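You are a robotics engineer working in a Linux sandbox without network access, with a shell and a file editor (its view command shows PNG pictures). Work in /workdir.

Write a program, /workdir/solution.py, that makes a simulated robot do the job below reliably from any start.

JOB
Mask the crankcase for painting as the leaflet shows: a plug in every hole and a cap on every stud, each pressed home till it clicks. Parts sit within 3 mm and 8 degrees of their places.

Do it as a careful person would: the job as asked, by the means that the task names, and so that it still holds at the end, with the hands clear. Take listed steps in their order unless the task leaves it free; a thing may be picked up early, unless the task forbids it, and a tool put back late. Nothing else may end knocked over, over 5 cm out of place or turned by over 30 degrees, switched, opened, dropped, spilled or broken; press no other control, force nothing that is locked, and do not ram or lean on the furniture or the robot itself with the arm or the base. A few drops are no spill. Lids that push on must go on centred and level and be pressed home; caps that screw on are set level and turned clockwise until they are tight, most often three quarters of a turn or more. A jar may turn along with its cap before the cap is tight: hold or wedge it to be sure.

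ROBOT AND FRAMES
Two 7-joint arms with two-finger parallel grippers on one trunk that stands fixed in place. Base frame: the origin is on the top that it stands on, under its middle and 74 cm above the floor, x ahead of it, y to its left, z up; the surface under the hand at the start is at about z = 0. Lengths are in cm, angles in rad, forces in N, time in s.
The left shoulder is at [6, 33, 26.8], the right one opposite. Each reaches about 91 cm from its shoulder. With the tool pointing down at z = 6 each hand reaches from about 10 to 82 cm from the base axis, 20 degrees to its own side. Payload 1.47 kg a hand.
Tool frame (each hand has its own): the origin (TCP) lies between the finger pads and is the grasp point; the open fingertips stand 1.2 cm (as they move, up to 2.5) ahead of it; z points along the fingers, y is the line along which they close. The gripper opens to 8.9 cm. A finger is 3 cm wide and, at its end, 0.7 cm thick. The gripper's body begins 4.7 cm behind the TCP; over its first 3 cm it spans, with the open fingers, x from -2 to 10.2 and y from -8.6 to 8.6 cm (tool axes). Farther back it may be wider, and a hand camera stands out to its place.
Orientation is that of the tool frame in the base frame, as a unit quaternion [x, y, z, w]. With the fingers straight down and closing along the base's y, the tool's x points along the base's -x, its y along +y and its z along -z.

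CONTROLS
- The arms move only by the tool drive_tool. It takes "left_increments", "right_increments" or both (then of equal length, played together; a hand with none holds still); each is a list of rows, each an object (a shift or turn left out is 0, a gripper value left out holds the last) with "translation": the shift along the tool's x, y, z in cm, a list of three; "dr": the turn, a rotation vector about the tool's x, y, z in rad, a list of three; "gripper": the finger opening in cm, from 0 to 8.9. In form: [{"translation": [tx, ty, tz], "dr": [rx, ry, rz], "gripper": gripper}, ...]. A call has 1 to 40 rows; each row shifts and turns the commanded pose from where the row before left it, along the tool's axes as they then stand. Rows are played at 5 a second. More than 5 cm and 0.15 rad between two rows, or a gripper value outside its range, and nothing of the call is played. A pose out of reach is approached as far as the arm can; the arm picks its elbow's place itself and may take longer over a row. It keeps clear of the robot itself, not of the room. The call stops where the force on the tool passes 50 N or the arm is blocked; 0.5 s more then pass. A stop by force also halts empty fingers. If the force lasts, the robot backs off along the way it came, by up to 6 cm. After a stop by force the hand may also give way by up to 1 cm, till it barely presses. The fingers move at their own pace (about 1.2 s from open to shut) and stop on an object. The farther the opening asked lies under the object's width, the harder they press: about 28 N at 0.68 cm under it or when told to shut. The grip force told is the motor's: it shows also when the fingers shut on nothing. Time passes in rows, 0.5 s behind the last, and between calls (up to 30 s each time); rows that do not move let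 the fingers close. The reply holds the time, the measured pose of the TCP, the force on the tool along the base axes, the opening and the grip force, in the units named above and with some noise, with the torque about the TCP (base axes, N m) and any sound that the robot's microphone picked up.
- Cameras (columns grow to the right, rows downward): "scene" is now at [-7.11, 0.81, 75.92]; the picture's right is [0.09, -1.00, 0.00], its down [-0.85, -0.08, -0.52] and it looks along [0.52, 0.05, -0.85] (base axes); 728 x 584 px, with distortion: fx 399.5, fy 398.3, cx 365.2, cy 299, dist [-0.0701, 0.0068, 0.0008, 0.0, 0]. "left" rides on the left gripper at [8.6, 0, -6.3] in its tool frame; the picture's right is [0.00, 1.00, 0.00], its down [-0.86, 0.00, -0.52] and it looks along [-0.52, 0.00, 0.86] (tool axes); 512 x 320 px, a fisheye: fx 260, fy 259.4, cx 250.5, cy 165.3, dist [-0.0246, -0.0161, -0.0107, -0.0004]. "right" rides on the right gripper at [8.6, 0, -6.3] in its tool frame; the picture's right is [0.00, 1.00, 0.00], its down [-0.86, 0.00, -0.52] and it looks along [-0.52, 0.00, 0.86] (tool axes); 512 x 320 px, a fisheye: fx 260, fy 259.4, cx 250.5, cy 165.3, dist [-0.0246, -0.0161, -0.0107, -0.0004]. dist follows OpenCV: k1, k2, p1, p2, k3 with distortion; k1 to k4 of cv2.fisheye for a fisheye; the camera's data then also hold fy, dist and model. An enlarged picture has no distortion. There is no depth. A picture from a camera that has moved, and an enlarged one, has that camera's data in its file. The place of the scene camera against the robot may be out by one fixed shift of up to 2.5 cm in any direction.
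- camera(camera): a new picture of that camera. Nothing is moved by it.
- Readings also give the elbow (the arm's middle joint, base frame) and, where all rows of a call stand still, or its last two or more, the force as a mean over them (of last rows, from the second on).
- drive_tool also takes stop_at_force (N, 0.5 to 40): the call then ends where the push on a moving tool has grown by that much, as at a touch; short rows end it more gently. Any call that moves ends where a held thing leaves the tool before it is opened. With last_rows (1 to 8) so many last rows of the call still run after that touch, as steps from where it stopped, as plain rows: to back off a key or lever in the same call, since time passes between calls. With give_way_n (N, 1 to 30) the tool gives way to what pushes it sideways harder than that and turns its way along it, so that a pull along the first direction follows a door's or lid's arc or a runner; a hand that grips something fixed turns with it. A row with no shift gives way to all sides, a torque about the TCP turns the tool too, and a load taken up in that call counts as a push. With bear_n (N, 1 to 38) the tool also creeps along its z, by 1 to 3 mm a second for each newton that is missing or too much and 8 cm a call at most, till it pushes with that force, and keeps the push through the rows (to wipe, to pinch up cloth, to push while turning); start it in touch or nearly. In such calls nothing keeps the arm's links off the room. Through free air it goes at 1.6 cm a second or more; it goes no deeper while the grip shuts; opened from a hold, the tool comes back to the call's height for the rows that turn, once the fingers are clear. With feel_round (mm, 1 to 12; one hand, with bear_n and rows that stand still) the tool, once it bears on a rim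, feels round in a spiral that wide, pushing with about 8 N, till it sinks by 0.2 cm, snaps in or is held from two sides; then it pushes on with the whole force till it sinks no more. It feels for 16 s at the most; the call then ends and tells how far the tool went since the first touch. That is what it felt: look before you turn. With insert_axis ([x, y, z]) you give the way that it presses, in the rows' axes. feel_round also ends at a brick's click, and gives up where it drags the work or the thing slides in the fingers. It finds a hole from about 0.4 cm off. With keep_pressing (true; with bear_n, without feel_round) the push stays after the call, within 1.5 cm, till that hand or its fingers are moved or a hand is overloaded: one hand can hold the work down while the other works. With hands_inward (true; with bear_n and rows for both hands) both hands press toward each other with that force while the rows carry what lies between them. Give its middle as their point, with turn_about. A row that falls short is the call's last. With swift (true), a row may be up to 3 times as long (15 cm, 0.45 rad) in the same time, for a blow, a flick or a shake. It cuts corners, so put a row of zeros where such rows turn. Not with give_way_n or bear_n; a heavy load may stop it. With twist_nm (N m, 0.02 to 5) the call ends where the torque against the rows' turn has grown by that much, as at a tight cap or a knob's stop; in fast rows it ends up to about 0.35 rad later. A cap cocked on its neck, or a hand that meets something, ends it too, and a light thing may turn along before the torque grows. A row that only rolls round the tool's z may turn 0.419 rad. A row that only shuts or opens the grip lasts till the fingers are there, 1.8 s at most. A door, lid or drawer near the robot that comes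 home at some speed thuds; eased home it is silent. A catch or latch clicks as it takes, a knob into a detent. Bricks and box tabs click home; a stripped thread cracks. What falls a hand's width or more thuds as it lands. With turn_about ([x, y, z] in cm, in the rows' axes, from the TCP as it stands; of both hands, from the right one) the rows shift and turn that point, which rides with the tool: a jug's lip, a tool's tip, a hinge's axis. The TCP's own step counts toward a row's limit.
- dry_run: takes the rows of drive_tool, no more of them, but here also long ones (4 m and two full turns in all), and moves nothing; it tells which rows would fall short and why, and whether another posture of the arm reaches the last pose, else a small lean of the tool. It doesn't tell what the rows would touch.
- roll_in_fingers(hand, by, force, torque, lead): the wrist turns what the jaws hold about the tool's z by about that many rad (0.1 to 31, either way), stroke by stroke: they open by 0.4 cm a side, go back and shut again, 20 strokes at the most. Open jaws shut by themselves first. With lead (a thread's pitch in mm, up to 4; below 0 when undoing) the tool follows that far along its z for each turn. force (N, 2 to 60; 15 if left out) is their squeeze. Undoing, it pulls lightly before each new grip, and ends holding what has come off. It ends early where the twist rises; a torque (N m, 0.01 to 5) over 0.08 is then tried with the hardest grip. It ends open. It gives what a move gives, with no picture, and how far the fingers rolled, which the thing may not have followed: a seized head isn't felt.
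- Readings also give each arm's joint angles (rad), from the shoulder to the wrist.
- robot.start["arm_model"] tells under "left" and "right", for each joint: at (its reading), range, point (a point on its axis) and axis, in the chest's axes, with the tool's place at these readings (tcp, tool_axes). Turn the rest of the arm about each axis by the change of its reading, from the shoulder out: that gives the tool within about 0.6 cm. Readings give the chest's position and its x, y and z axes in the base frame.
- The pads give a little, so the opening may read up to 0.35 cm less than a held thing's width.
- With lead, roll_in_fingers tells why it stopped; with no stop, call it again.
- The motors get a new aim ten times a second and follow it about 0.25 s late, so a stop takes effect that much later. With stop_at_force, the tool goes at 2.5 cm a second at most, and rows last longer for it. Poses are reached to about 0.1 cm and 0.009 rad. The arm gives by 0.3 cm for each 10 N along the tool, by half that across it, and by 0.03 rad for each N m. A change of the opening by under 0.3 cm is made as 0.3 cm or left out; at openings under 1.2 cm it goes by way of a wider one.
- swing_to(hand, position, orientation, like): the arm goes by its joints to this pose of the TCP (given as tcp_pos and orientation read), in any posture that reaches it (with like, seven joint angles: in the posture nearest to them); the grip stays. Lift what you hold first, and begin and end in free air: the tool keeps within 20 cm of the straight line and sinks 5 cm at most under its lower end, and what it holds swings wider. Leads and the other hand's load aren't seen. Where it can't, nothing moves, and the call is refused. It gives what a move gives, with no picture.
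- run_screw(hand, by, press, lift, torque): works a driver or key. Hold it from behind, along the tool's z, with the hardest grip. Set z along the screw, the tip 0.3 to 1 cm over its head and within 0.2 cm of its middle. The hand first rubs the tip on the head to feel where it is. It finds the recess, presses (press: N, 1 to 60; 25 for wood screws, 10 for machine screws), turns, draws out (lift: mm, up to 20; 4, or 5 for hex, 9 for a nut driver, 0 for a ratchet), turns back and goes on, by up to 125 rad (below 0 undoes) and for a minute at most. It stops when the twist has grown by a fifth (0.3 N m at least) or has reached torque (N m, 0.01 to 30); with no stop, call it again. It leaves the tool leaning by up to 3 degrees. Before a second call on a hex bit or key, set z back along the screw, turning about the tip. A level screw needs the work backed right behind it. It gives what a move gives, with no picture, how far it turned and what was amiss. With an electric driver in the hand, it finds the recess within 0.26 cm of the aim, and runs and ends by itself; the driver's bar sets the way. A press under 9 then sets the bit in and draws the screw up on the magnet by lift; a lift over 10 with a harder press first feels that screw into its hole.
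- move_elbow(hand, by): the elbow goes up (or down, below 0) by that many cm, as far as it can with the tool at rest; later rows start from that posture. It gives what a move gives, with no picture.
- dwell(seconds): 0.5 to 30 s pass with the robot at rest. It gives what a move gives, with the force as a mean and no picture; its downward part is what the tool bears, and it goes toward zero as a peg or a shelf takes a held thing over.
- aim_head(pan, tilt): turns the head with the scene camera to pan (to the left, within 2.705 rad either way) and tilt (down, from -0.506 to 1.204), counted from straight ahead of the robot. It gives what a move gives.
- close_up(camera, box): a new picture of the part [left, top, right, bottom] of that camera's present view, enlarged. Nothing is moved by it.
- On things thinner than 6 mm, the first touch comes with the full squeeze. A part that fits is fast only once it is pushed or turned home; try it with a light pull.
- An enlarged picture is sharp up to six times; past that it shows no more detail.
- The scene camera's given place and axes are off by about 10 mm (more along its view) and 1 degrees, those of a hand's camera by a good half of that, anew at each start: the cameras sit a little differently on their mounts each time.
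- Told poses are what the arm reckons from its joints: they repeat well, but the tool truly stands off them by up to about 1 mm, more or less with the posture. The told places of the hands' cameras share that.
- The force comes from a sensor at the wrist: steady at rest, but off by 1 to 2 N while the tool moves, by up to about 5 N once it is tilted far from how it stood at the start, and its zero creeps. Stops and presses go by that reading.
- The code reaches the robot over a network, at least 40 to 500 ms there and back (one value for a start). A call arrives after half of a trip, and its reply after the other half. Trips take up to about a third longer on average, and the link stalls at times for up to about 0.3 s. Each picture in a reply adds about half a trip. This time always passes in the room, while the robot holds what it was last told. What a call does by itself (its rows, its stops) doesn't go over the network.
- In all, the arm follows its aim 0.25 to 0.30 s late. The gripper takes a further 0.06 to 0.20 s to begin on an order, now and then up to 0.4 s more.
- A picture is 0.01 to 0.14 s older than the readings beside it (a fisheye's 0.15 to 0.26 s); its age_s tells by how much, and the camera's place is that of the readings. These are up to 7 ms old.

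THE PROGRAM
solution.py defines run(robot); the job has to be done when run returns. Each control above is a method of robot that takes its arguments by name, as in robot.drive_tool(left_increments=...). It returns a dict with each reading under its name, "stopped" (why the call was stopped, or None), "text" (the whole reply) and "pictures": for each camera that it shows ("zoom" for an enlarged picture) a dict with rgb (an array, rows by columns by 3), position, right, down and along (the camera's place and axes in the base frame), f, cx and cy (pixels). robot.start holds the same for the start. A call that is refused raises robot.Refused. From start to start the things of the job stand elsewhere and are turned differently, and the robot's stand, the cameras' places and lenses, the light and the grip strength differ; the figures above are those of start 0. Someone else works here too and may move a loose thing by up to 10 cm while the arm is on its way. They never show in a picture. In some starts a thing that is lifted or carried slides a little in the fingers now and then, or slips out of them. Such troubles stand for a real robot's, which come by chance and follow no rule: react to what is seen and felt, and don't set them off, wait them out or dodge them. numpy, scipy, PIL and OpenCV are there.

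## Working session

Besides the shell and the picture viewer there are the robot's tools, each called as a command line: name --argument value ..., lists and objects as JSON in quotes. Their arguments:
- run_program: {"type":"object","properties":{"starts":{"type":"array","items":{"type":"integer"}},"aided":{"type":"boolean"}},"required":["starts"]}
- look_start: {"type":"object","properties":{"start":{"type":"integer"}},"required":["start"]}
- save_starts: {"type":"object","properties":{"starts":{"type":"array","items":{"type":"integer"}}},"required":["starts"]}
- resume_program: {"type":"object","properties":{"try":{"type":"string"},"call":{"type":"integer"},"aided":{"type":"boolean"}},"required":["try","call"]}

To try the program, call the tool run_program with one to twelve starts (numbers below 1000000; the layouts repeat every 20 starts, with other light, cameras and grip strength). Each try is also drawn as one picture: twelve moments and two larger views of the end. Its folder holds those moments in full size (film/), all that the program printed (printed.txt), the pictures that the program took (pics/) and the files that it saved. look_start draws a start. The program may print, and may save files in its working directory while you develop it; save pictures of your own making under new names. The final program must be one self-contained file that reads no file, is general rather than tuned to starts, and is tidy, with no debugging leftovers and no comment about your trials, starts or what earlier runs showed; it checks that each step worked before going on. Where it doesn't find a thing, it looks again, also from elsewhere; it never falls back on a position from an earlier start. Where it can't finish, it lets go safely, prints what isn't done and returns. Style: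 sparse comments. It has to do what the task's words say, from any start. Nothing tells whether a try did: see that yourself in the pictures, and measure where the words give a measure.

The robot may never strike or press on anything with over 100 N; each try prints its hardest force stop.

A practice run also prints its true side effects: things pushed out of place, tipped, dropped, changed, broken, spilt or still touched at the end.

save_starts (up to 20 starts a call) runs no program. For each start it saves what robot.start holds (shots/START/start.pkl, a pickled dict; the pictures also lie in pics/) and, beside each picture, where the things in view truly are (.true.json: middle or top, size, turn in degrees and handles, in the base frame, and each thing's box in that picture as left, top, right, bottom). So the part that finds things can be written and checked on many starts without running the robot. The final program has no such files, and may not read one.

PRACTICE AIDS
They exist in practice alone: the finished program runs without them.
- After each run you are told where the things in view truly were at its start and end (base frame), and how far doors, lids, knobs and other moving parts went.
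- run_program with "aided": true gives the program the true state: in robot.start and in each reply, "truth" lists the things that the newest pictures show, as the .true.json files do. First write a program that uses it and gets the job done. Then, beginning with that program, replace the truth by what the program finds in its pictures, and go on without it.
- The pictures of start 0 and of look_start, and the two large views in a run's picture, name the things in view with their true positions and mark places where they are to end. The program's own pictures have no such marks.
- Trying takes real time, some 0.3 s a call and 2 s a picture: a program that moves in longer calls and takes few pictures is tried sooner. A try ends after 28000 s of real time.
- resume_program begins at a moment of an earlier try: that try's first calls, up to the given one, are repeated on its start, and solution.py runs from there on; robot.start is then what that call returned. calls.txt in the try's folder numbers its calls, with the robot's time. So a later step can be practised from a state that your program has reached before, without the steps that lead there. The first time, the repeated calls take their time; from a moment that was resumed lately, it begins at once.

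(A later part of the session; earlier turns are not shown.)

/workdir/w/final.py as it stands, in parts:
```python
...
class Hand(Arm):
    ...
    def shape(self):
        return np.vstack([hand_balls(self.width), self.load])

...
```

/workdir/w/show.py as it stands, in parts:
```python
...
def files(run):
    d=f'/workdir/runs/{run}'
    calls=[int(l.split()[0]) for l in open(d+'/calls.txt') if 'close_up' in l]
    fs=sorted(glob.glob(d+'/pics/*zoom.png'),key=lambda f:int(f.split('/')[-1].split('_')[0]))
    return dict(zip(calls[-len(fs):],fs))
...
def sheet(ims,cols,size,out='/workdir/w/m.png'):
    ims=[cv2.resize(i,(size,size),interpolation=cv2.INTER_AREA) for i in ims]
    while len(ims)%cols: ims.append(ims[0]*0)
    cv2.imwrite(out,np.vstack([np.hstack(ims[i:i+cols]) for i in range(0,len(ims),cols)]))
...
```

run_program --starts '[20,21,22,23,24,25,26,27,29,32,35,38]' --aided false

```text
start 20: the program ran to its end; ended at 1339 s after 879 calls; force stops 0; side effects: none; picture: runs/021_start20/film.png
truly, at the start (base frame, cm): small plug middle [50.5, 29.2, 1.9], turned -125.0 degrees; small plug middle [40.6, 19.2, 1.9], turned 118.0 degrees; small plug middle [43.2, 38.2, 1.9], turned -157.0 degrees; small plug middle [37.0, 23.5, 2.6], turned -90.0 degrees; small plug middle [46.2, 31.9, 1.9], turned -145.0 degrees; small plug middle [50.3, 16.7, 1.9], turned -66.0 degrees; small plug middle [49.9, 38.6, 1.9], turned -172.0 degrees; small plug middle [48.6, 10.5, 1.9], turned 145.0 degrees; medium plug middle [41.2, 32.7, 2.6], turned 59.0 degrees; medium plug middle [33.2, 38.5, 2.6], turned 61.0 degrees; large plug middle [35.4, -14.2, 2.6], turned -80.0 degrees; large plug middle [31.5, -20.9, 2.6], turned -46.0 degrees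; wide plug middle [39.3, -34.5, 2.1], turned 37.0 degrees; stud cap middle [50.3, -7.3, 1.9], turned -113.0 degrees; stud cap middle [42.6, -26.2, 1.9], turned 166.0 degrees; stud cap middle [48.9, 5.0, 1.9], turned 128.0 degrees
truly, at the end (base frame, cm): small plug middle [33.7, 15.3, 5.2], turned 2.0 degrees; small plug middle [41.4, 15.3, 5.2], turned 148.0 degrees; small plug middle [44.0, -3.6, 5.2], turned -34.0 degrees; small plug middle [45.2, 8.6, 5.2], turned -104.0 degrees; small plug middle [31.0, -3.6, 5.2], turned -156.0 degrees; small plug middle [34.6, -9.4, 5.2], turned -2.0 degrees; small plug middle [29.8, 8.6, 5.2], turned 50.0 degrees; small plug middle [40.5, -9.4, 5.2], turned -35.0 degrees; medium plug middle [33.7, 0.0, 5.3], turned -2.0 degrees; medium plug middle [40.1, -5.4, 5.3], turned 9.0 degrees; large plug middle [39.7, 0.0, 5.3], turned -56.0 degrees; large plug middle [35.3, -5.2, 5.3], turned -16.0 degrees; wide plug middle [37.5, 8.6, 5.3], turned 131.0 degrees; stud cap middle [33.9, 6.1, 6.1], turned -7.0 degrees; stud cap middle [41.1, 6.1, 6.1], turned -56.0 degrees; stud cap middle [33.9, 11.1, 6.1], turned -169.0 degrees
Every plug and cap is home.

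start 21: the program ran to its end; ended at 1394 s after 1013 calls; force stops 0; side effects: none; picture: runs/021_start21/film.png
truly, at the start (base frame, cm): small plug middle [31.8, 28.6, 1.9], turned 36.0 degrees; small plug middle [27.1, 9.9, 1.9], turned 24.0 degrees; small plug middle [41.3, 21.4, 1.9], turned 96.0 degrees; small plug middle [32.3, 9.7, 1.9], turned -24.0 degrees; small plug middle [32.8, 22.5, 1.9], turned 85.0 degrees; small plug middle [43.4, -19.4, 1.9], turned 3.0 degrees; small plug middle [45.2, 17.0, 1.9], turned -150.0 degrees; small plug middle [45.6, 10.9, 1.9], turned -166.0 degrees; medium plug middle [27.7, 26.1, 2.6], turned -45.0 degrees; medium plug middle [42.3, 26.1, 2.6], turned -132.0 degrees; large plug middle [28.5, -27.5, 2.6], turned -90.0 degrees; large plug middle [39.3, -32.1, 2.6], turned -61.0 degrees; wide plug middle [44.1, -38.8, 2.6], turned 177.0 degrees; stud cap middle [34.2, -28.2, 2.0], turned -161.0 degrees; stud cap middle [35.5, -46.0, 0.8], turned -70.0 degrees; stud cap middle [42.6, -25.2, 2.0], turned 158.0 degrees
truly, at the end (base frame, cm): small plug middle [35.5, -19.4, 5.2], turned -41.0 degrees; small plug middle [26.1, -13.6, 5.2], turned -26.0 degrees; small plug middle [29.6, -19.4, 5.2], turned 0.0 degrees; small plug middle [39.1, -13.6, 5.2], turned -56.0 degrees; small plug middle [40.2, -1.4, 5.2], turned 115.0 degrees; small plug middle [28.7, 5.3, 5.2], turned 108.0 degrees; small plug middle [24.8, -1.4, 5.2], turned 85.0 degrees; small plug middle [36.4, 5.3, 5.2], turned 100.0 degrees; medium plug middle [35.2, -15.4, 5.3], turned -45.0 degrees; medium plug middle [28.7, -10.0, 5.3], turned -176.0 degrees; large plug middle [30.4, -15.2, 5.3], turned -75.0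 degrees; large plug middle [34.7, -10.0, 5.3], turned -16.0 degrees; wide plug middle [32.5, -1.4, 5.3], turned -127.0 degrees; stud cap middle [28.9, -3.9, 6.1], turned -47.0 degrees; stud cap middle [36.1, -3.9, 6.1], turned -44.0 degrees; stud cap middle [28.9, 1.1, 6.1], turned 81.0 degrees
Trying again: the fingers did not get the small plug
Trying again: the fingers did not get the small plug
Trying again: stopped (left hand): the held thing left the tool; the commanded pose is now the measured one
Trying again: the fingers did not get the small plug
Trying again: the fingers did not get the small plug
Every plug and cap is home.

start 22: the program ran to its end; ended at 1461 s after 979 calls; force stops 0; side effects: none; picture: runs/021_start22/film.png
truly, at the start (base frame, cm): small plug middle [29.9, 30.8, 1.9], turned 155.0 degrees; small plug middle [43.9, 4.7, 1.9], turned 126.0 degrees; small plug middle [30.6, 27.5, 1.9], turned -148.0 degrees; small plug middle [44.0, 9.8, 1.9], turned -63.0 degrees; small plug middle [42.5, 26.5, 1.9], turned -170.0 degrees; small plug middle [45.3, -5.0, 1.9], turned -103.0 degrees; small plug middle [45.8, 34.1, 1.9], turned -35.0 degrees; small plug middle [26.3, 14.7, 1.9], turned -53.0 degrees; medium plug middle [26.6, 27.0, 2.6], turned 166.0 degrees; medium plug middle [37.7, 36.1, 1.1], turned -177.0 degrees; large plug middle [29.9, -20.5, 2.6], turned -19.0 degrees; large plug middle [45.3, -35.7, 2.6], turned 173.0 degrees; wide plug middle [37.6, -40.7, 1.4], turned -61.0 degrees; stud cap middle [34.3, -22.7, 1.9], turned 107.0 degrees; stud cap middle [37.4, -34.7, 1.9], turned 93.0 degrees; stud cap middle [46.4, -23.1, 1.9], turned -106.0 degrees
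truly, at the end (base frame, cm): small plug middle [39.1, -8.6, 5.2], turned 80.0 degrees; small plug middle [35.5, -14.4, 5.2], turned -62.0 degrees; small plug middle [24.9, 3.6, 5.2], turned 64.0 degrees; small plug middle [36.4, 10.3, 5.2], turned 106.0 degrees; small plug middle [40.3, 3.6, 5.2], turned 116.0 degrees; small plug middle [29.6, -14.4, 5.2], turned -3.0 degrees; small plug middle [26.1, -8.6, 5.2], turned -86.0 degrees; small plug middle [28.7, 10.3, 5.2], turned 94.0 degrees; medium plug middle [28.8, -5.0, 5.3], turned 136.0 degrees; medium plug middle [35.2, -10.4, 5.3], turned -131.0 degrees; large plug middle [30.4, -10.2, 5.3], turned -3.0 degrees; large plug middle [34.8, -5.0, 5.3], turned -145.0 degrees; wide plug middle [32.6, 3.6, 5.3], turned 14.0 degrees; stud cap middle [29.0, 6.1, 6.1], turned 75.0 degrees; stud cap middle [36.2, 1.1, 6.1], turned -42.0 degrees; stud cap middle [36.2, 6.1, 6.1], turned -44.0 degrees
Trying again: the fingers did not get the small plug
Every plug and cap is home.

start 23: the program ran to its end; ended at 1488 s after 899 calls; force stops 0; side effects: none; picture: runs/021_start23/film.png
truly, at the start (base frame, cm): small plug middle [26.9, 32.6, 1.9], turned -15.0 degrees; small plug middle [38.3, 15.0, 1.9], turned -38.0 degrees; small plug middle [47.1, 29.3, 1.9], turned 148.0 degrees; small plug middle [32.0, 18.5, 2.6], turned -90.0 degrees; small plug middle [42.8, 26.8, 1.9], turned -79.0 degrees; small plug middle [26.8, 15.4, 1.9], turned -53.0 degrees; small plug middle [39.0, 29.6, 1.9], turned 25.0 degrees; small plug middle [45.5, -8.5, 1.9], turned -75.0 degrees; medium plug middle [30.6, 30.4, 2.6], turned -70.0 degrees; medium plug middle [45.0, 33.3, 2.6], turned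 -120.0 degrees; large plug middle [30.8, -19.3, 2.6], turned -145.0 degrees; large plug middle [41.0, -26.3, 2.6], turned -85.0 degrees; wide plug middle [31.1, -39.7, 2.0], turned -15.0 degrees; stud cap middle [45.6, -12.2, 2.0], turned -142.0 degrees; stud cap middle [38.2, -31.1, 2.0], turned 39.0 degrees; stud cap middle [46.8, -3.7, 2.0], turned -131.0 degrees
truly, at the end (base frame, cm): small plug middle [26.1, -8.6, 5.2], turned -22.0 degrees; small plug middle [29.6, -14.4, 5.2], turned -29.0 degrees; small plug middle [40.3, 3.6, 5.2], turned -117.0 degrees; small plug middle [24.9, 3.6, 5.2], turned -124.0 degrees; small plug middle [36.4, 10.3, 5.2], turned 154.0 degrees; small plug middle [28.7, 10.3, 5.2], turned 24.0 degrees; small plug middle [39.1, -8.6, 5.2], turned -116.0 degrees; small plug middle [35.5, -14.4, 5.2], turned -28.0 degrees; medium plug middle [28.8, -5.0, 5.3], turned -130.0 degrees; medium plug middle [35.2, -10.4, 5.3], turned 180.0 degrees; large plug middle [30.4, -10.2, 5.3], turned -131.0 degrees; large plug middle [34.8, -5.0, 5.3], turned -55.0 degrees; wide plug middle [32.6, 3.6, 5.3], turned 74.0 degrees; stud cap middle [29.0, 6.2, 6.1], turned 171.0 degrees; stud cap middle [29.0, 1.1, 6.1], turned 139.0 degrees; stud cap middle [36.2, 6.2, 6.1], turned -75.0 degrees
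Every plug and cap is home.

start 24: the program ran to its end; ended at 1368 s after 896 calls; force stops 0; side effects: none; picture: runs/021_start24/film.png
truly, at the start (base frame, cm): small plug middle [44.9, 21.5, 1.9], turned 10.0 degrees; small plug middle [33.0, 13.5, 2.6], turned -90.0 degrees; small plug middle [50.3, 33.0, 0.7], turned -76.0 degrees; small plug middle [35.6, 9.2, 1.9], turned 20.0 degrees; small plug middle [57.9, 17.4, 0.7], turned -38.0 degrees; small plug middle [41.0, 10.3, 1.9], turned 129.0 degrees; small plug middle [44.7, 26.8, 1.9], turned 161.0 degrees; small plug middle [41.0, 13.5, 2.6], turned -114.0 degrees; medium plug middle [34.9, 23.7, 2.6], turned 36.0 degrees; medium plug middle [40.8, 20.9, 2.6], turned 13.0 degrees; large plug middle [48.7, -24.0, 2.6], turned 70.0 degrees; large plug middle [39.6, -39.5, 2.6], turned -161.0 degrees; wide plug middle [47.3, -31.3, 2.6], turned -4.0 degrees; stud cap middle [48.4, -6.9, 2.0], turned 17.0 degrees; stud cap middle [34.8, -41.7, 2.0], turned 33.0 degrees; stud cap middle [48.3, -15.5, 2.0], turned 32.0 degrees
truly, at the end (base frame, cm): small plug middle [40.5, -19.3, 5.2], turned -177.0 degrees; small plug middle [45.2, -1.4, 5.2], turned -116.0 degrees; small plug middle [34.6, -19.3, 5.2], turned -168.0 degrees; small plug middle [41.4, 5.3, 5.2], turned 152.0 degrees; small plug middle [29.8, -1.3, 5.2], turned -3.0 degrees; small plug middle [33.7, 5.3, 5.2], turned 141.0 degrees; small plug middle [31.0, -13.5, 5.2], turned 80.0 degrees; small plug middle [44.0, -13.6, 5.2], turned -149.0 degrees; medium plug middle [33.7, -9.9, 5.3], turned -9.0 degrees; medium plug middle [40.1, -15.4, 5.3], turned -29.0 degrees; large plug middle [39.7, -10.0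, 5.3], turned 85.0 degrees; large plug middle [35.3, -15.1, 5.3], turned -117.0 degrees; wide plug middle [37.5, -1.4, 5.3], turned 44.0 degrees; stud cap middle [33.9, 1.2, 6.1], turned 118.0 degrees; stud cap middle [33.9, -3.9, 6.1], turned -169.0 degrees; stud cap middle [41.2, 1.2, 6.1], turned -42.0 degrees
Every plug and cap is home.

start 25: the program ran to its end; ended at 1351 s after 957 calls; force stops 0; side effects: none; picture: runs/021_start25/film.png
truly, at the start (base frame, cm): small plug middle [36.6, 33.6, 1.9], turned 75.0 degrees; small plug middle [44.7, 1.5, 1.9], turned 34.0 degrees; small plug middle [44.3, 22.5, 1.9], turned -77.0 degrees; small plug middle [28.1, 14.9, 1.9], turned -159.0 degrees; small plug middle [28.4, 30.7, 1.9], turned -9.0 degrees; small plug middle [44.5, -4.4, 1.9], turned -169.0 degrees; small plug middle [32.0, 32.2, 1.9], turned 28.0 degrees; small plug middle [44.8, 12.3, 1.9], turned 25.0 degrees; medium plug middle [41.6, 33.1, 2.6], turned -78.0 degrees; medium plug middle [45.8, 27.2, 2.6], turned -123.0 degrees; large plug middle [28.5, -22.5, 2.6], turned -90.0 degrees; large plug middle [35.7, -24.3, 2.6], turned 63.0 degrees; wide plug middle [42.8, -34.6, 2.6], turned 13.0 degrees; stud cap middle [32.7, -18.1, 2.0], turned 33.0 degrees; stud cap middle [45.5, -29.1, 2.0], turned 36.0 degrees; stud cap middle [43.4, -18.2, 2.0], turned 60.0 degrees
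truly, at the end (base frame, cm): small plug middle [39.1, -8.6, 5.2], turned -112.0 degrees; small plug middle [26.1, -8.6, 5.2], turned -87.0 degrees; small plug middle [24.9, 3.6, 5.2], turned 59.0 degrees; small plug middle [28.7, 10.3, 5.2], turned 75.0 degrees; small plug middle [40.3, 3.6, 5.2], turned 91.0 degrees; small plug middle [35.5, -14.3, 5.2], turned -19.0 degrees; small plug middle [29.6, -14.3, 5.2], turned -30.0 degrees; small plug middle [36.4, 10.3, 5.2], turned 79.0 degrees; medium plug middle [35.2, -10.4, 5.3], turned -138.0 degrees; medium plug middle [28.8, -5.0, 5.3], turned -168.0 degrees; large plug middle [30.4, -10.2, 5.3], turned -75.0 degrees; large plug middle [34.8, -5.0, 5.3], turned 89.0 degrees; wide plug middle [32.6, 3.6, 5.3], turned 72.0 degrees; stud cap middle [29.0, 6.2, 6.1], turned 69.0 degrees; stud cap middle [29.0, 1.1, 6.1], turned 109.0 degrees; stud cap middle [36.2, 6.2, 6.1], turned -36.0 degrees
Trying again: the small plug is hemmed in
Every plug and cap is home.

start 26: the program ran to its end; ended at 1623 s after 978 calls; force stops 0; side effects: none; picture: runs/021_start26/film.png
truly, at the start (base frame, cm): small plug middle [53.2, 31.5, 1.2], turned 0.0 degrees; small plug middle [43.8, 14.7, 1.9], turned 68.0 degrees; small plug middle [37.8, 33.1, 1.9], turned -130.0 degrees; small plug middle [49.1, 18.7, 1.9], turned -160.0 degrees; small plug middle [41.8, 26.3, 1.9], turned -10.0 degrees; small plug middle [49.9, 9.6, 1.9], turned -10.0 degrees; small plug middle [46.1, 26.3, 1.9], turned -102.0 degrees; small plug middle [36.4, 14.1, 1.9], turned -119.0 degrees; medium plug middle [35.1, 28.5, 2.6], turned 18.0 degrees; medium plug middle [31.7, 36.3, 1.1], turned -176.0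 degrees; large plug middle [35.3, -20.7, 2.6], turned -179.0 degrees; large plug middle [40.6, -35.1, 2.6], turned 107.0 degrees; wide plug middle [42.1, -42.8, 1.4], turned 14.0 degrees; stud cap middle [48.7, -19.4, 2.0], turned -178.0 degrees; stud cap middle [49.0, -26.0, 2.0], turned 170.0 degrees; stud cap middle [49.3, -11.1, 2.0], turned -178.0 degrees
truly, at the end (base frame, cm): small plug middle [44.1, -8.8, 5.2], turned -33.0 degrees; small plug middle [29.9, 3.4, 5.2], turned 82.0 degrees; small plug middle [45.3, 3.4, 5.2], turned 94.0 degrees; small plug middle [33.8, 10.1, 5.2], turned 103.0 degrees; small plug middle [41.5, 10.1, 5.2], turned 177.0 degrees; small plug middle [31.1, -8.8, 5.2], turned 102.0 degrees; small plug middle [34.6, -14.6, 5.2], turned -106.0 degrees; small plug middle [40.5, -14.6, 5.2], turned -153.0 degrees; medium plug middle [33.8, -5.2, 5.3], turned -27.0 degrees; medium plug middle [40.2, -10.6, 5.3], turned -161.0 degrees; large plug middle [39.8, -5.2, 5.3], turned -164.0 degrees; large plug middle [35.4, -10.4, 5.3], turned 137.0 degrees; wide plug middle [37.6, 3.4, 5.3], turned 80.0 degrees; stud cap middle [34.0, 5.9, 6.1], turned 180.0 degrees; stud cap middle [34.0, 0.9, 6.1], turned 138.0 degrees; stud cap middle [41.2, 5.9, 6.1], turned -35.0 degrees
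Trying again: the small plug slipped in the fingers
Trying again: the wide plug does not find its seat
Every plug and cap is home.

start 27: the program ran to its end; ended at 1617 s after 1118 calls; force stops 0; side effects: none; picture: runs/021_start27/film.png
truly, at the start (base frame, cm): small plug middle [34.3, 29.4, 1.9], turned 8.0 degrees; small plug middle [43.5, 3.4, 1.9], turned -105.0 degrees; small plug middle [46.8, 24.9, 1.9], turned 79.0 degrees; small plug middle [43.3, 18.5, 1.9], turned 75.0 degrees; small plug middle [26.9, 27.7, 1.9], turned -137.0 degrees; small plug middle [40.1, 14.8, 1.9], turned 27.0 degrees; small plug middle [36.8, 25.7, 1.9], turned 178.0 degrees; small plug middle [46.9, 3.7, 1.9], turned -26.0 degrees; medium plug middle [46.1, 30.3, 2.6], turned -94.0 degrees; medium plug middle [28.7, 36.5, 1.1], turned 23.0 degrees; large plug middle [36.3, -19.0, 2.6], turned 154.0 degrees; large plug middle [32.0, -32.5, 2.6], turned 65.0 degrees; wide plug middle [47.3, -35.2, 2.6], turned -150.0 degrees; stud cap middle [44.0, -3.5, 2.0], turned 130.0 degrees; stud cap middle [35.4, -42.4, 0.8], turned -87.0 degrees; stud cap middle [38.6, -23.9, 2.0], turned 151.0 degrees
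truly, at the end (base frame, cm): small plug middle [40.3, 3.6, 5.2], turned 94.0 degrees; small plug middle [35.5, -14.3, 5.2], turned 72.0 degrees; small plug middle [26.1, -8.6, 5.2], turned -22.0 degrees; small plug middle [36.4, 10.3, 5.2], turned 41.0 degrees; small plug middle [39.1, -8.6, 5.2], turned 99.0 degrees; small plug middle [29.6, -14.4, 5.2], turned -24.0 degrees; small plug middle [24.9, 3.6, 5.2], turned 62.0 degrees; small plug middle [28.7, 10.3, 5.2], turned 81.0 degrees; medium plug middle [28.8, -5.0, 5.3], turned -125.0 degrees; medium plug middle [35.2, -10.4, 5.3], turned -87.0 degrees; large plug middle [34.8, -5.0, 5.3], turned -176.0 degrees; large plug middle [30.4, -10.2, 5.3], turned 87.0 degrees; wide plug middle [32.6, 3.6, 5.3], turned -101.0 degrees; stud cap middle [29.0, 6.2, 6.1], turned 130.0 degrees; stud cap middle [36.2, 1.1, 6.1], turned -65.0 degrees; stud cap middle [29.0, 1.1, 6.1], turned -41.0 degrees
Trying again: the small plug has been moved
Trying again: it is not where it seemed to be
Trying again: the stud cap slipped in the fingers
Every plug and cap is home.

start 29: the program ran to its end; ended at 1285 s after 957 calls; force stops 0; side effects: none; picture: runs/021_start29/film.png
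truly, at the start (base frame, cm): small plug middle [28.9, 21.1, 1.9], turned 80.0 degrees; small plug middle [43.4, 7.4, 1.9], turned -21.0 degrees; small plug middle [44.9, 12.4, 1.9], turned -117.0 degrees; small plug middle [44.5, 3.6, 1.9], turned -2.0 degrees; small plug middle [31.0, 16.2, 1.9], turned 52.0 degrees; small plug middle [46.7, 8.6, 1.9], turned -138.0 degrees; small plug middle [35.7, 20.5, 1.9], turned -88.0 degrees; small plug middle [26.4, 4.7, 1.9], turned 79.0 degrees; medium plug middle [46.3, 18.2, 2.6], turned -25.0 degrees; medium plug middle [36.4, 15.8, 2.6], turned 94.0 degrees; large plug middle [44.0, -33.2, 2.6], turned -52.0 degrees; large plug middle [30.9, -41.9, 2.6], turned 89.0 degrees; wide plug middle [29.2, -50.0, 1.5], turned -180.0 degrees; stud cap middle [46.1, -14.7, 2.0], turned 116.0 degrees; stud cap middle [35.7, -49.3, 0.8], turned -12.0 degrees; stud cap middle [31.6, -28.7, 2.0], turned 129.0 degrees
truly, at the end (base frame, cm): small plug middle [26.1, -18.6, 5.2], turned -26.0 degrees; small plug middle [36.4, 0.3, 5.2], turned 94.0 degrees; small plug middle [24.8, -6.4, 5.2], turned 85.0 degrees; small plug middle [29.6, -24.4, 5.2], turned -27.0 degrees; small plug middle [35.5, -24.4, 5.2], turned -37.0 degrees; small plug middle [40.2, -6.4, 5.2], turned 117.0 degrees; small plug middle [39.1, -18.6, 5.2], turned 102.0 degrees; small plug middle [28.7, 0.3, 5.2], turned 4.0 degrees; medium plug middle [35.2, -20.4, 5.3], turned -70.0 degrees; medium plug middle [28.7, -15.0, 5.3], turned 33.0 degrees; large plug middle [30.4, -20.2, 5.3], turned -37.0 degrees; large plug middle [34.7, -15.0, 5.3], turned 134.0 degrees; wide plug middle [32.5, -6.4, 5.3], turned -104.0 degrees; stud cap middle [28.9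, -8.9, 6.1], turned -56.0 degrees; stud cap middle [28.9, -3.9, 6.1], turned 2.0 degrees; stud cap middle [36.1, -3.8, 6.1], turned -95.0 degrees
Trying again: the fingers did not get the stud cap
Trying again: stopped (right hand): the held thing left the tool; the commanded pose is now the measured one
Every plug and cap is home.

start 32: the program ran to its end; ended at 1482 s after 920 calls; force stops 0; side effects: none; picture: runs/021_start32/film.png
truly, at the start (base frame, cm): small plug middle [28.4, 30.8, 1.9], turned 33.0 degrees; small plug middle [31.8, 19.7, 1.9], turned 43.0 degrees; small plug middle [32.0, 27.5, 2.6], turned -90.0 degrees; small plug middle [36.1, 19.2, 1.9], turned -19.0 degrees; small plug middle [30.7, 40.1, 1.3], turned 118.0 degrees; small plug middle [44.0, 18.9, 1.9], turned -106.0 degrees; small plug middle [46.6, 26.1, 1.9], turned 86.0 degrees; small plug middle [43.1, 22.9, 1.9], turned -99.0 degrees; medium plug middle [44.3, 33.6, 2.6], turned 115.0 degrees; medium plug middle [34.1, 35.5, 2.6], turned 109.0 degrees; large plug middle [31.4, -15.7, 2.6], turned 5.0 degrees; large plug middle [28.4, -35.7, 1.4], turned 128.0 degrees; wide plug middle [37.0, -23.4, 2.6], turned 71.0 degrees; stud cap middle [43.2, -18.7, 2.0], turned -145.0 degrees; stud cap middle [26.3, -24.0, 2.0], turned -127.0 degrees; stud cap middle [45.9, 11.4, 2.0], turned -92.0 degrees
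truly, at the end (base frame, cm): small plug middle [39.0, -3.6, 5.2], turned -33.0 degrees; small plug middle [35.5, -9.4, 5.2], turned -41.0 degrees; small plug middle [40.2, 8.6, 5.2], turned -119.0 degrees; small plug middle [29.6, -9.4, 5.2], turned -24.0 degrees; small plug middle [26.0, -3.6, 5.2], turned -113.0 degrees; small plug middle [28.7, 15.3, 5.2], turned 21.0 degrees; small plug middle [36.4, 15.3, 5.2], turned 71.0 degrees; small plug middle [24.8, 8.6, 5.2], turned 65.0 degrees; medium plug middle [28.7, 0.0, 5.3], turned 55.0 degrees; medium plug middle [35.1, -5.4, 5.3], turned 35.0 degrees; large plug middle [34.7, 0.0, 5.3], turned 19.0 degrees; large plug middle [30.3, -5.2, 5.3], turned 158.0 degrees; wide plug middle [32.5, 8.6, 5.3], turned 116.0 degrees; stud cap middle [28.9, 11.1, 6.1], turned 122.0 degrees; stud cap middle [36.1, 11.1, 6.1], turned -34.0 degrees; stud cap middle [28.9, 6.1, 6.1], turned -64.0 degrees
Every plug and cap is home.

start 35: the program ran to its end; ended at 1326 s after 936 calls; force stops 0; side effects: none; picture: runs/021_start35/film.png
truly, at the start (base frame, cm): small plug middle [28.0, 22.5, 2.6], turned -90.0 degrees; small plug middle [28.0, 18.5, 2.6], turned -90.0 degrees; small plug middle [38.3, 33.9, 1.9], turned -105.0 degrees; small plug middle [45.3, 9.2, 1.9], turned -68.0 degrees; small plug middle [39.4, 26.7, 1.9], turned -123.0 degrees; small plug middle [45.7, 4.9, 1.9], turned -16.0 degrees; small plug middle [52.3, 21.5, 0.7], turned -29.0 degrees; small plug middle [38.5, 14.8, 1.9], turned 32.0 degrees; medium plug middle [47.1, 32.0, 2.6], turned 13.0 degrees; medium plug middle [33.1, 32.6, 2.6], turned -36.0 degrees; large plug middle [39.6, -20.8, 2.6], turned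 -111.0 degrees; large plug middle [30.6, -35.8, 2.6], turned 34.0 degrees; wide plug middle [42.6, -37.3, 2.6], turned -177.0 degrees; stud cap middle [26.4, -18.3, 1.9], turned -121.0 degrees; stud cap middle [27.6, -27.8, 1.9], turned -121.0 degrees; stud cap middle [44.9, -12.0, 1.9], turned -106.0 degrees
truly, at the end (base frame, cm): small plug middle [24.9, 3.6, 5.2], turned -130.0 degrees; small plug middle [40.3, 3.6, 5.2], turned -108.0 degrees; small plug middle [26.1, -8.6, 5.2], turned -63.0 degrees; small plug middle [29.6, -14.4, 5.2], turned -25.0 degrees; small plug middle [39.1, -8.6, 5.2], turned -32.0 degrees; small plug middle [35.5, -14.4, 5.2], turned -46.0 degrees; small plug middle [28.7, 10.3, 5.2], turned 28.0 degrees; small plug middle [36.4, 10.3, 5.2], turned 176.0 degrees; medium plug middle [28.8, -5.0, 5.3], turned -46.0 degrees; medium plug middle [35.2, -10.4, 5.3], turned -111.0 degrees; large plug middle [34.8, -5.0, 5.3], turned -81.0 degrees; large plug middle [30.4, -10.2, 5.3], turned 69.0 degrees; wide plug middle [32.6, 3.6, 5.3], turned -117.0 degrees; stud cap middle [28.9, 1.1, 6.1], turned -60.0 degrees; stud cap middle [36.2, 6.1, 6.1], turned -44.0 degrees; stud cap middle [28.9, 6.1, 6.1], turned 93.0 degrees
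Every plug and cap is home.

start 38: the program ran to its end; ended at 1323 s after 863 calls; force stops 0; side effects: none; picture: runs/021_start38/film.png
truly, at the start (base frame, cm): small plug middle [26.5, 31.3, 1.9], turned -148.0 degrees; small plug middle [42.1, 14.5, 1.9], turned 174.0 degrees; small plug middle [31.5, 33.7, 1.9], turned 12.0 degrees; small plug middle [32.0, 18.5, 2.6], turned -90.0 degrees; small plug middle [36.3, 34.9, 1.2], turned 102.0 degrees; small plug middle [43.2, 1.3, 1.9], turned -4.0 degrees; small plug middle [28.0, 27.0, 1.9], turned 164.0 degrees; small plug middle [45.8, 7.3, 1.9], turned -70.0 degrees; medium plug middle [45.9, 21.8, 2.6], turned -157.0 degrees; medium plug middle [43.4, 27.6, 2.6], turned -19.0 degrees; large plug middle [36.2, -18.8, 2.6], turned 103.0 degrees; large plug middle [30.8, -37.0, 2.6], turned -80.0 degrees; wide plug middle [30.0, -27.9, 2.6], turned 89.0 degrees; stud cap middle [43.5, -10.1, 2.0], turned 123.0 degrees; stud cap middle [43.1, -39.0, 1.4], turned -90.0 degrees; stud cap middle [46.8, -11.8, 2.0], turned -85.0 degrees
truly, at the end (base frame, cm): small plug middle [39.1, -8.6, 5.2], turned -112.0 degrees; small plug middle [36.4, 10.3, 5.2], turned 81.0 degrees; small plug middle [24.8, 3.6, 5.2], turned 66.0 degrees; small plug middle [40.2, 3.6, 5.2], turned -91.0 degrees; small plug middle [26.1, -8.6, 5.2], turned -24.0 degrees; small plug middle [35.5, -14.4, 5.2], turned -42.0 degrees; small plug middle [28.7, 10.3, 5.2], turned 23.0 degrees; small plug middle [29.6, -14.4, 5.2], turned -27.0 degrees; medium plug middle [28.8, -5.0, 5.3], turned 159.0 degrees; medium plug middle [35.2, -10.4, 5.3], turned -79.0 degrees; large plug middle [34.8,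 -5.0, 5.3], turned 133.0 degrees; large plug middle [30.4, -10.2, 5.3], turned -4.0 degrees; wide plug middle [32.5, 3.6, 5.3], turned 134.0 degrees; stud cap middle [28.9, 6.1, 6.1], turned 107.0 degrees; stud cap middle [36.2, 6.1, 6.1], turned -35.0 degrees; stud cap middle [28.9, 1.1, 6.1], turned -76.0 degrees
Trying again: it is not where it seemed to be
Trying again: it is not where it seemed to be
Every plug and cap is home.
```

View /workdir/runs/021_start26/film.png

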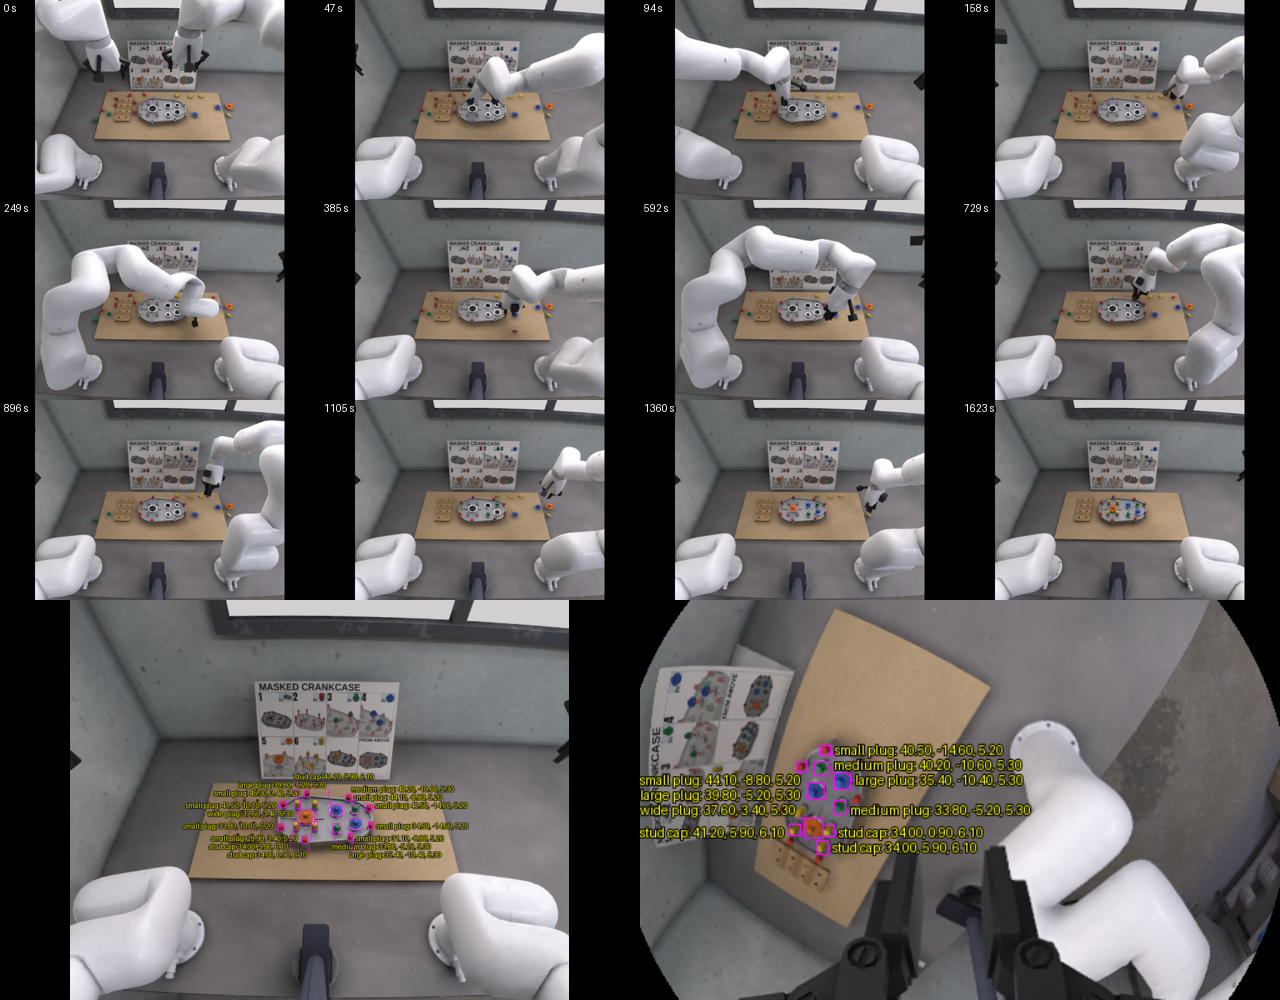

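```bash
cd /workdir/w; ls ../runs/021_start26 ../runs/021_start26/film | head -60 | tr '\n' ' '; cat > fin.py <<'E'
import sys,glob,os
from show import *
ims=[]
for d in sorted(glob.glob(f'/workdir/runs/{sys.argv[1]}_start*')):
    r=os.path.basename(d); F=files(r); f=F[sorted(F)[-2]]; im=cv2.imread(f); h,w=im.shape[:2]
    im=im[int(h*.2):int(h*.8),int(w*.1):int(w*.7)+0].copy() if len(sys.argv)<3 else im
    cv2.putText(im,r,(5,22),0,.7,(255,0,255),2); ims.append(im)
sheet(ims,4,420)
E
python3 fin.py 021
```

```text
../runs/021_start26: calls.txt film film.png log.txt pics printed.txt solution.py state_128.pkl state_169.pkl state_204.pkl state_272.pkl state_338.pkl state_376.pkl state_446.pkl state_515.pkl state_549.pkl state_584.pkl state_652.pkl state_686.pkl state_721.pkl state_759.pkl state_77.pkl state_796.pkl state_841.pkl state_888.pkl state_932.pkl state_978.pkl  ../runs/021_start26/film: 00_0s.png 01_47s.png 02_94s.png 03_158s.png 04_249s.png 05_385s.png 06_592s.png 07_729s.png 08_896s.png 09_1105s.png 10_1360s.png 11_1623s.png 
```

View /workdir/w/m.png

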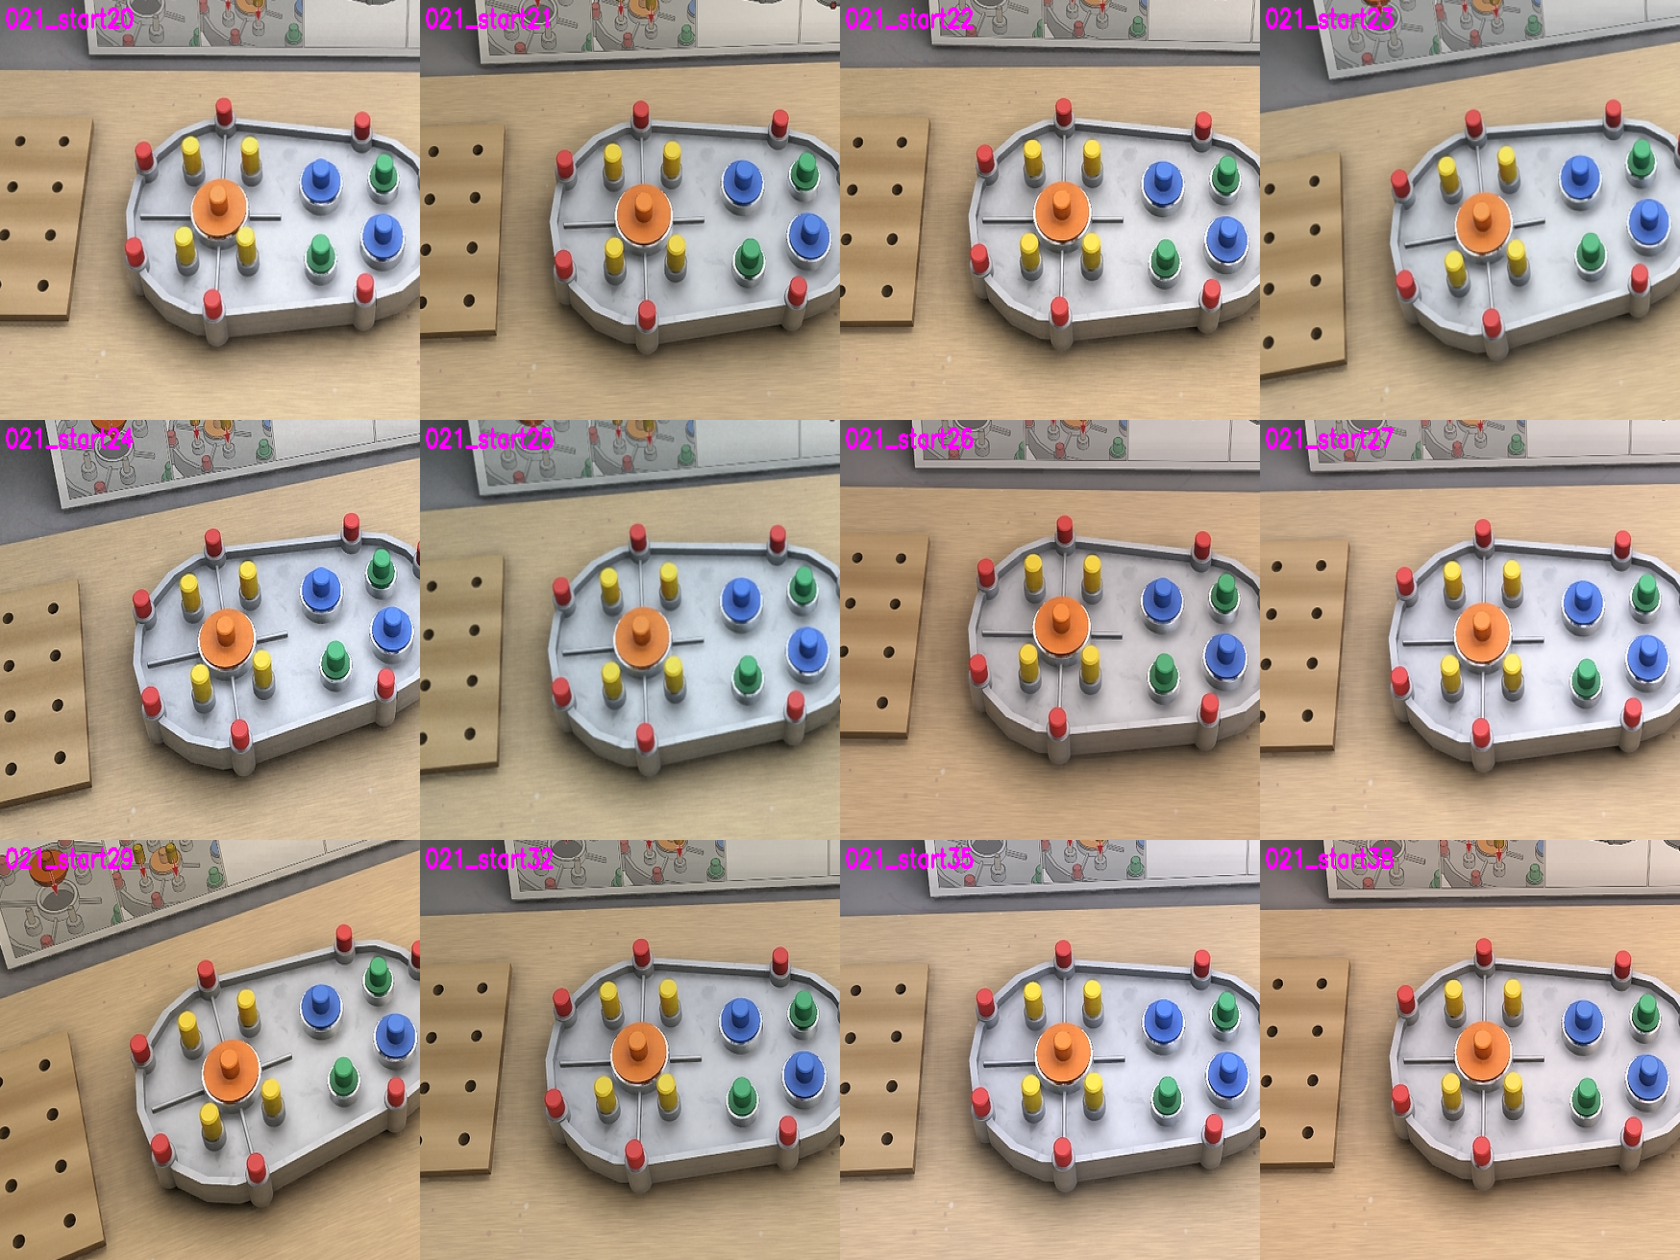

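```bash
cd /workdir/runs; for d in 021_*; do echo $d snaps $(grep -c "heard: snap" $d/log.txt) other: $(grep -o "heard: [a-z ,]*" $d/log.txt | grep -v "heard: snap$" | sort | uniq -c | tr '\n' ' ') feel $(grep -c feel_round $d/log.txt) rough $(grep -c "plan ROUGH" $d/log.txt) maxF $(grep -o "F \[[^]]*\]" $d/log.txt | tr -d 'F[]' | awk '{f=sqrt($1*$1+$2*$2+$3*$3); if(f>m)m=f}END{print m}'); done; grep -v travel 021_start21/log.txt | grep -B12 "pick TROUBLE\|fill_one TROUBLE" | cut -c1-200
```

```text
021_start20 snaps 17 other: feel 0 rough 0 maxF 24.682
021_start21 snaps 17 other: feel 1 rough 0 maxF 25.4234
021_start22 snaps 17 other: feel 2 rough 0 maxF 25.4222
021_start23 snaps 17 other: feel 0 rough 0 maxF 23.5972
021_start24 snaps 17 other: feel 0 rough 0 maxF 24.0726
021_start25 snaps 17 other: feel 1 rough 1 maxF 25.1193
021_start26 snaps 17 other: feel 1 rough 0 maxF 24.1124
021_start27 snaps 17 other: feel 2 rough 2 maxF 25.224
021_start29 snaps 17 other: feel 0 rough 0 maxF 26.1236
021_start32 snaps 18 other: 1 heard: pop feel 0 rough 2 maxF 26.0741
021_start35 snaps 17 other: feel 1 rough 0 maxF 22.6797
021_start38 snaps 17 other: feel 0 rough 0 maxF 23.0393
      small plug [27.05  9.8   1.9 ] tilt 90 az 25 e 0.03
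[126 85] plan  0.0s none
[126 90] plan  1.7s 
      cost 4.01 ang 90 G [-2.15  0.    1.96] w 1.4/1.9 tool [33.01  9.23  3.86] z [-0. -0. -1.] q [ 0.76  0.32  0.25  2.1  -0.11  0.75  1.48] 
      cost 2.61 ang 90 G [-2.15  0.    1.96] w 1.4/2.6 tool [43.03  6.18  3.86] z [ 0.  0. -1.] q [ 0.58  0.42  0.25  1.94 -0.14  0.8   1.96]
[127 91]   drive r 2 {} [24.13  6.33 12.33] F [0.3 0.1 0.5] w 1.89 0.3  
[131 93]   single fit small plug [32.11  9.59  1.9 ] tilt 90 az -23 e 0.007 moved [-0.06  0.02  0.  ]
[132 93]   drive r 2 {'stop_at_force': 8} [32.97  9.19  5.87] F [0.2 0.1 0.6] w 1.89 0.0  
[133 94]   drive r 7 {'stop_at_force': 5} [32.99  9.25  4.68] F [ 0.1 -1.   1.9] w 1.83 0.1 stopped in row 3 (right hand): the force on the tool changed by as much as  
[134 94]   drive r 2 {} [32.99  9.25  4.7 ] F [-0.1  0.   1.2] w 2.23 0.1  
[135 95]   drive r 2 {} [32.93  9.19  6.64] F [0.2 0.1 0.1] w 2.23 0.1  
[136 95]   drive r 2 {} [32.95  9.29  9.21] F [0.2 0.3 0.3] w 2.23 0.1  
[136 95] fill_one TROUBLE the fingers did not get the small plug
--
[149 102] inspect right [26.85  9.73  2.1 ] 0.6s small plug [27.06  9.76  1.9 ] tilt 90 az 25 e 0.01
[149 102] plan  0.0s none
[149 103] plan  1.3s 
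      cost 4.64 ang 90 G [0.15 0.   2.26] w 1.4/1.9 tool [25.55  9.69  4.08] z [ 0.11 -0.23 -0.97] q [ 0.99  0.35  0.25  2.02 -0.31  1.    1.  ] 
      cost 1.76 ang 90 G [0.15 0.   2.26] w 1.4/2.6 tool [21.29 12.16  4.16] z [ 0.  0. -1.] q [ 1.    0.24  0.25  2.2  -0.09  0.72 -2.36]
[150 104]   drive r 2 {} [19.27 11.64 10.67] F [0.1 0.2 0.4] w 1.83 0.0  
[153 105]   single fit small plug [27.05  9.75  1.9 ] tilt 90 az 25 e 0.006 moved [-0.01 -0.01  0.  ]
[154 106]   drive r 2 {'stop_at_force': 8} [25.37 10.1   6.04] F [0.3 0.2 0.7] w 1.83 0.1  
[155 106]   drive r 7 {'stop_at_force': 5} [25.43  9.9   4.99] F [-0.1 -0.4  1.4] w 1.83 0.0 stopped in row 2 (right hand): the force on the tool changed by as much as  
[156 107]   drive r 2 {} [25.45  9.89  5.04] F [ 0.3 -0.5  1.7] w 2.23 0.1  
[157 108]   drive r 2 {} [25.19 10.4   6.93] F [0.1 0.4 0.4] w 2.23 0.0  
[158 108]   drive r 2 {} [25.2  10.3   9.42] F [0.4 0.1 0.1] w 2.23 0.1  
[158 108] fill_one TROUBLE the fingers did not get the small plug
--
[375 254] plan  0.0s none
[375 255] plan  1.2s 
      cost 1.41 ang 105 G [-0.31  0.    2.43] w 1.4/2.6 tool [31.62 28.43  4.17] z [-0.21 -0.15 -0.97] q [ 0.3  -0.32 -0.25  2.78  0.12  0.87  0.64] 
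      cost 2.59 ang 105 G [-0.31  0.    2.43] w 1.4/2.6 tool [42.41  7.24  4.17] z [-0.13  0.22 -0.97] q [ 0.9   0.3  -0.25  2.07 -0.03  1.02 -0.38]
[376 256]   drive l 2 {} [34.67 20.6  12.39] F [-0.3 -0.3 -0.1] w 2.57 0.1  
[380 258]   single fit small plug [31.81 28.56  1.9 ] tilt 90 az 37 e 0.007 moved [-0.06 -0.08  0.  ]
[381 258]   drive l 2 {'stop_at_force': 8} [31.53 28.29  6.14] F [-0.5 -0.2  0.2] w 2.57 0.1  
[382 258]   drive l 7 {'stop_at_force': 5} [31.55 28.34  4.12] F [-0.5 -0.3  0.2] w 2.57 0.0  
[383 260]   drive l 2 {} [31.58 28.34  4.12] F [-0.4 -0.2  0. ] w 1.33 28.7  
[384 260]   drive l 2 {'stop_at_force': 9} [31.59 28.31  6.18] F [-0.5 -0.3 -0.1] w 1.33 27.3  
[385 261]   drive l 2 {} [31.56 28.32  8.62] F [-0.6 -0.5 -0.1] w 1.33 27.8  
[387 263]    swing_to stopped (left hand): the held thing left the tool; the commanded pose is now the measured one ['stopped (left hand): the held thing left the tool; the commanded pose is now the m
[387 263] fill_one TROUBLE stopped (left hand): the held thing left the tool; the commanded pose is now the measured one
--
      small plug [27.04  9.77  1.9 ] tilt 90 az 25 e 0.014
[439 296] plan  0.0s none
[439 299] plan  1.8s 
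      cost 4.07 ang 90 G [-2.15  0.    1.96] w 1.4/1.9 tool [33.02  9.21  3.86] z [-0. -0. -1.] q [ 0.76  0.31  0.25  2.1  -0.11  0.75  1.48] 
      cost 2.40 ang 90 G [-2.15  0.    1.96] w 1.4/2.6 tool [43.03  6.18  3.86] z [ 0.  0. -1.] q [ 0.58  0.42  0.25  1.94 -0.14  0.8   1.96]
[440 300]   drive r 2 {} [24.41 11.6  10.59] F [-0.1 -0.2  0.5] w 1.89 0.1  
[444 302]   single fit small plug [32.12  9.59  1.9 ] tilt 90 az -23 e 0.006 moved [-0.07  0.04  0.  ]
[445 302]   drive r 2 {'stop_at_force': 8} [32.94  9.28  5.85] F [ 0.1 -0.2  0.3] w 1.89 0.1  
[446 303]   drive r 8 {'stop_at_force': 5} [32.94  9.34  4.7 ] F [-0.7 -0.5  1.7] w 1.89 0.1 stopped in row 4 (right hand): the force on the tool changed by as much as  
[447 304]   drive r 2 {} [32.97  9.23  4.69] F [-0.3 -0.4  0.4] w 2.29 0.0  
[448 305]   drive r 2 {} [32.92  9.2   6.64] F [-0.2 -0.3  0. ] w 2.29 0.0  
[449 305]   drive r 2 {} [32.96  9.28  9.15] F [ 0.  -0.1  0.5] w 2.29 0.1  
[449 305] fill_one TROUBLE the fingers did not get the small plug
--
[463 313] inspect right [26.86  9.72  2.1 ] 0.8s small plug [27.09  9.77  1.9 ] tilt 90 az 25 e 0.011
[463 313] plan  0.0s none
[463 315] plan  2.0s 
      cost 4.69 ang 90 G [0.15 0.   2.26] w 1.4/1.9 tool [25.58  9.69  4.08] z [ 0.11 -0.23 -0.97] q [ 0.99  0.35  0.25  2.02 -0.31  1.    1.  ] 
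      cost 1.76 ang 90 G [0.15 0.   2.26] w 1.4/2.6 tool [21.29 12.16  4.16] z [ 0.  0. -1.] q [ 1.    0.24  0.25  2.2  -0.09  0.72 -2.36]
[464 316]   drive r 2 {} [19.33 11.61 10.58] F [ 0.1 -0.5  0.8] w 1.89 0.0  
[467 317]   single fit small plug [27.06  9.75  1.9 ] tilt 90 az 25 e 0.006 moved [-0.03 -0.02  0.  ]
[468 317]   drive r 2 {'stop_at_force': 8} [25.31 10.09  6.07] F [ 0.2 -0.2  0.6] w 1.89 0.1  
[469 318]   drive r 7 {'stop_at_force': 5} [25.46  9.9   4.97] F [ 0.1 -0.1  1.9] w 1.83 0.1 stopped in row 2 (right hand): the force on the tool changed by as much as  
[470 318]   drive r 2 {} [25.47  9.89  5.01] F [ 0.4 -0.8  2.3] w 2.23 0.1  
[471 319]   drive r 2 {} [25.21 10.32  6.94] F [ 0.  -0.5  0.4] w 2.23 0.1  
[472 321]   drive r 2 {} [25.21 10.35  9.46] F [ 0.  -0.2  0.8] w 2.23 0.2  
[472 321] fill_one TROUBLE the fingers did not get the small plug
```

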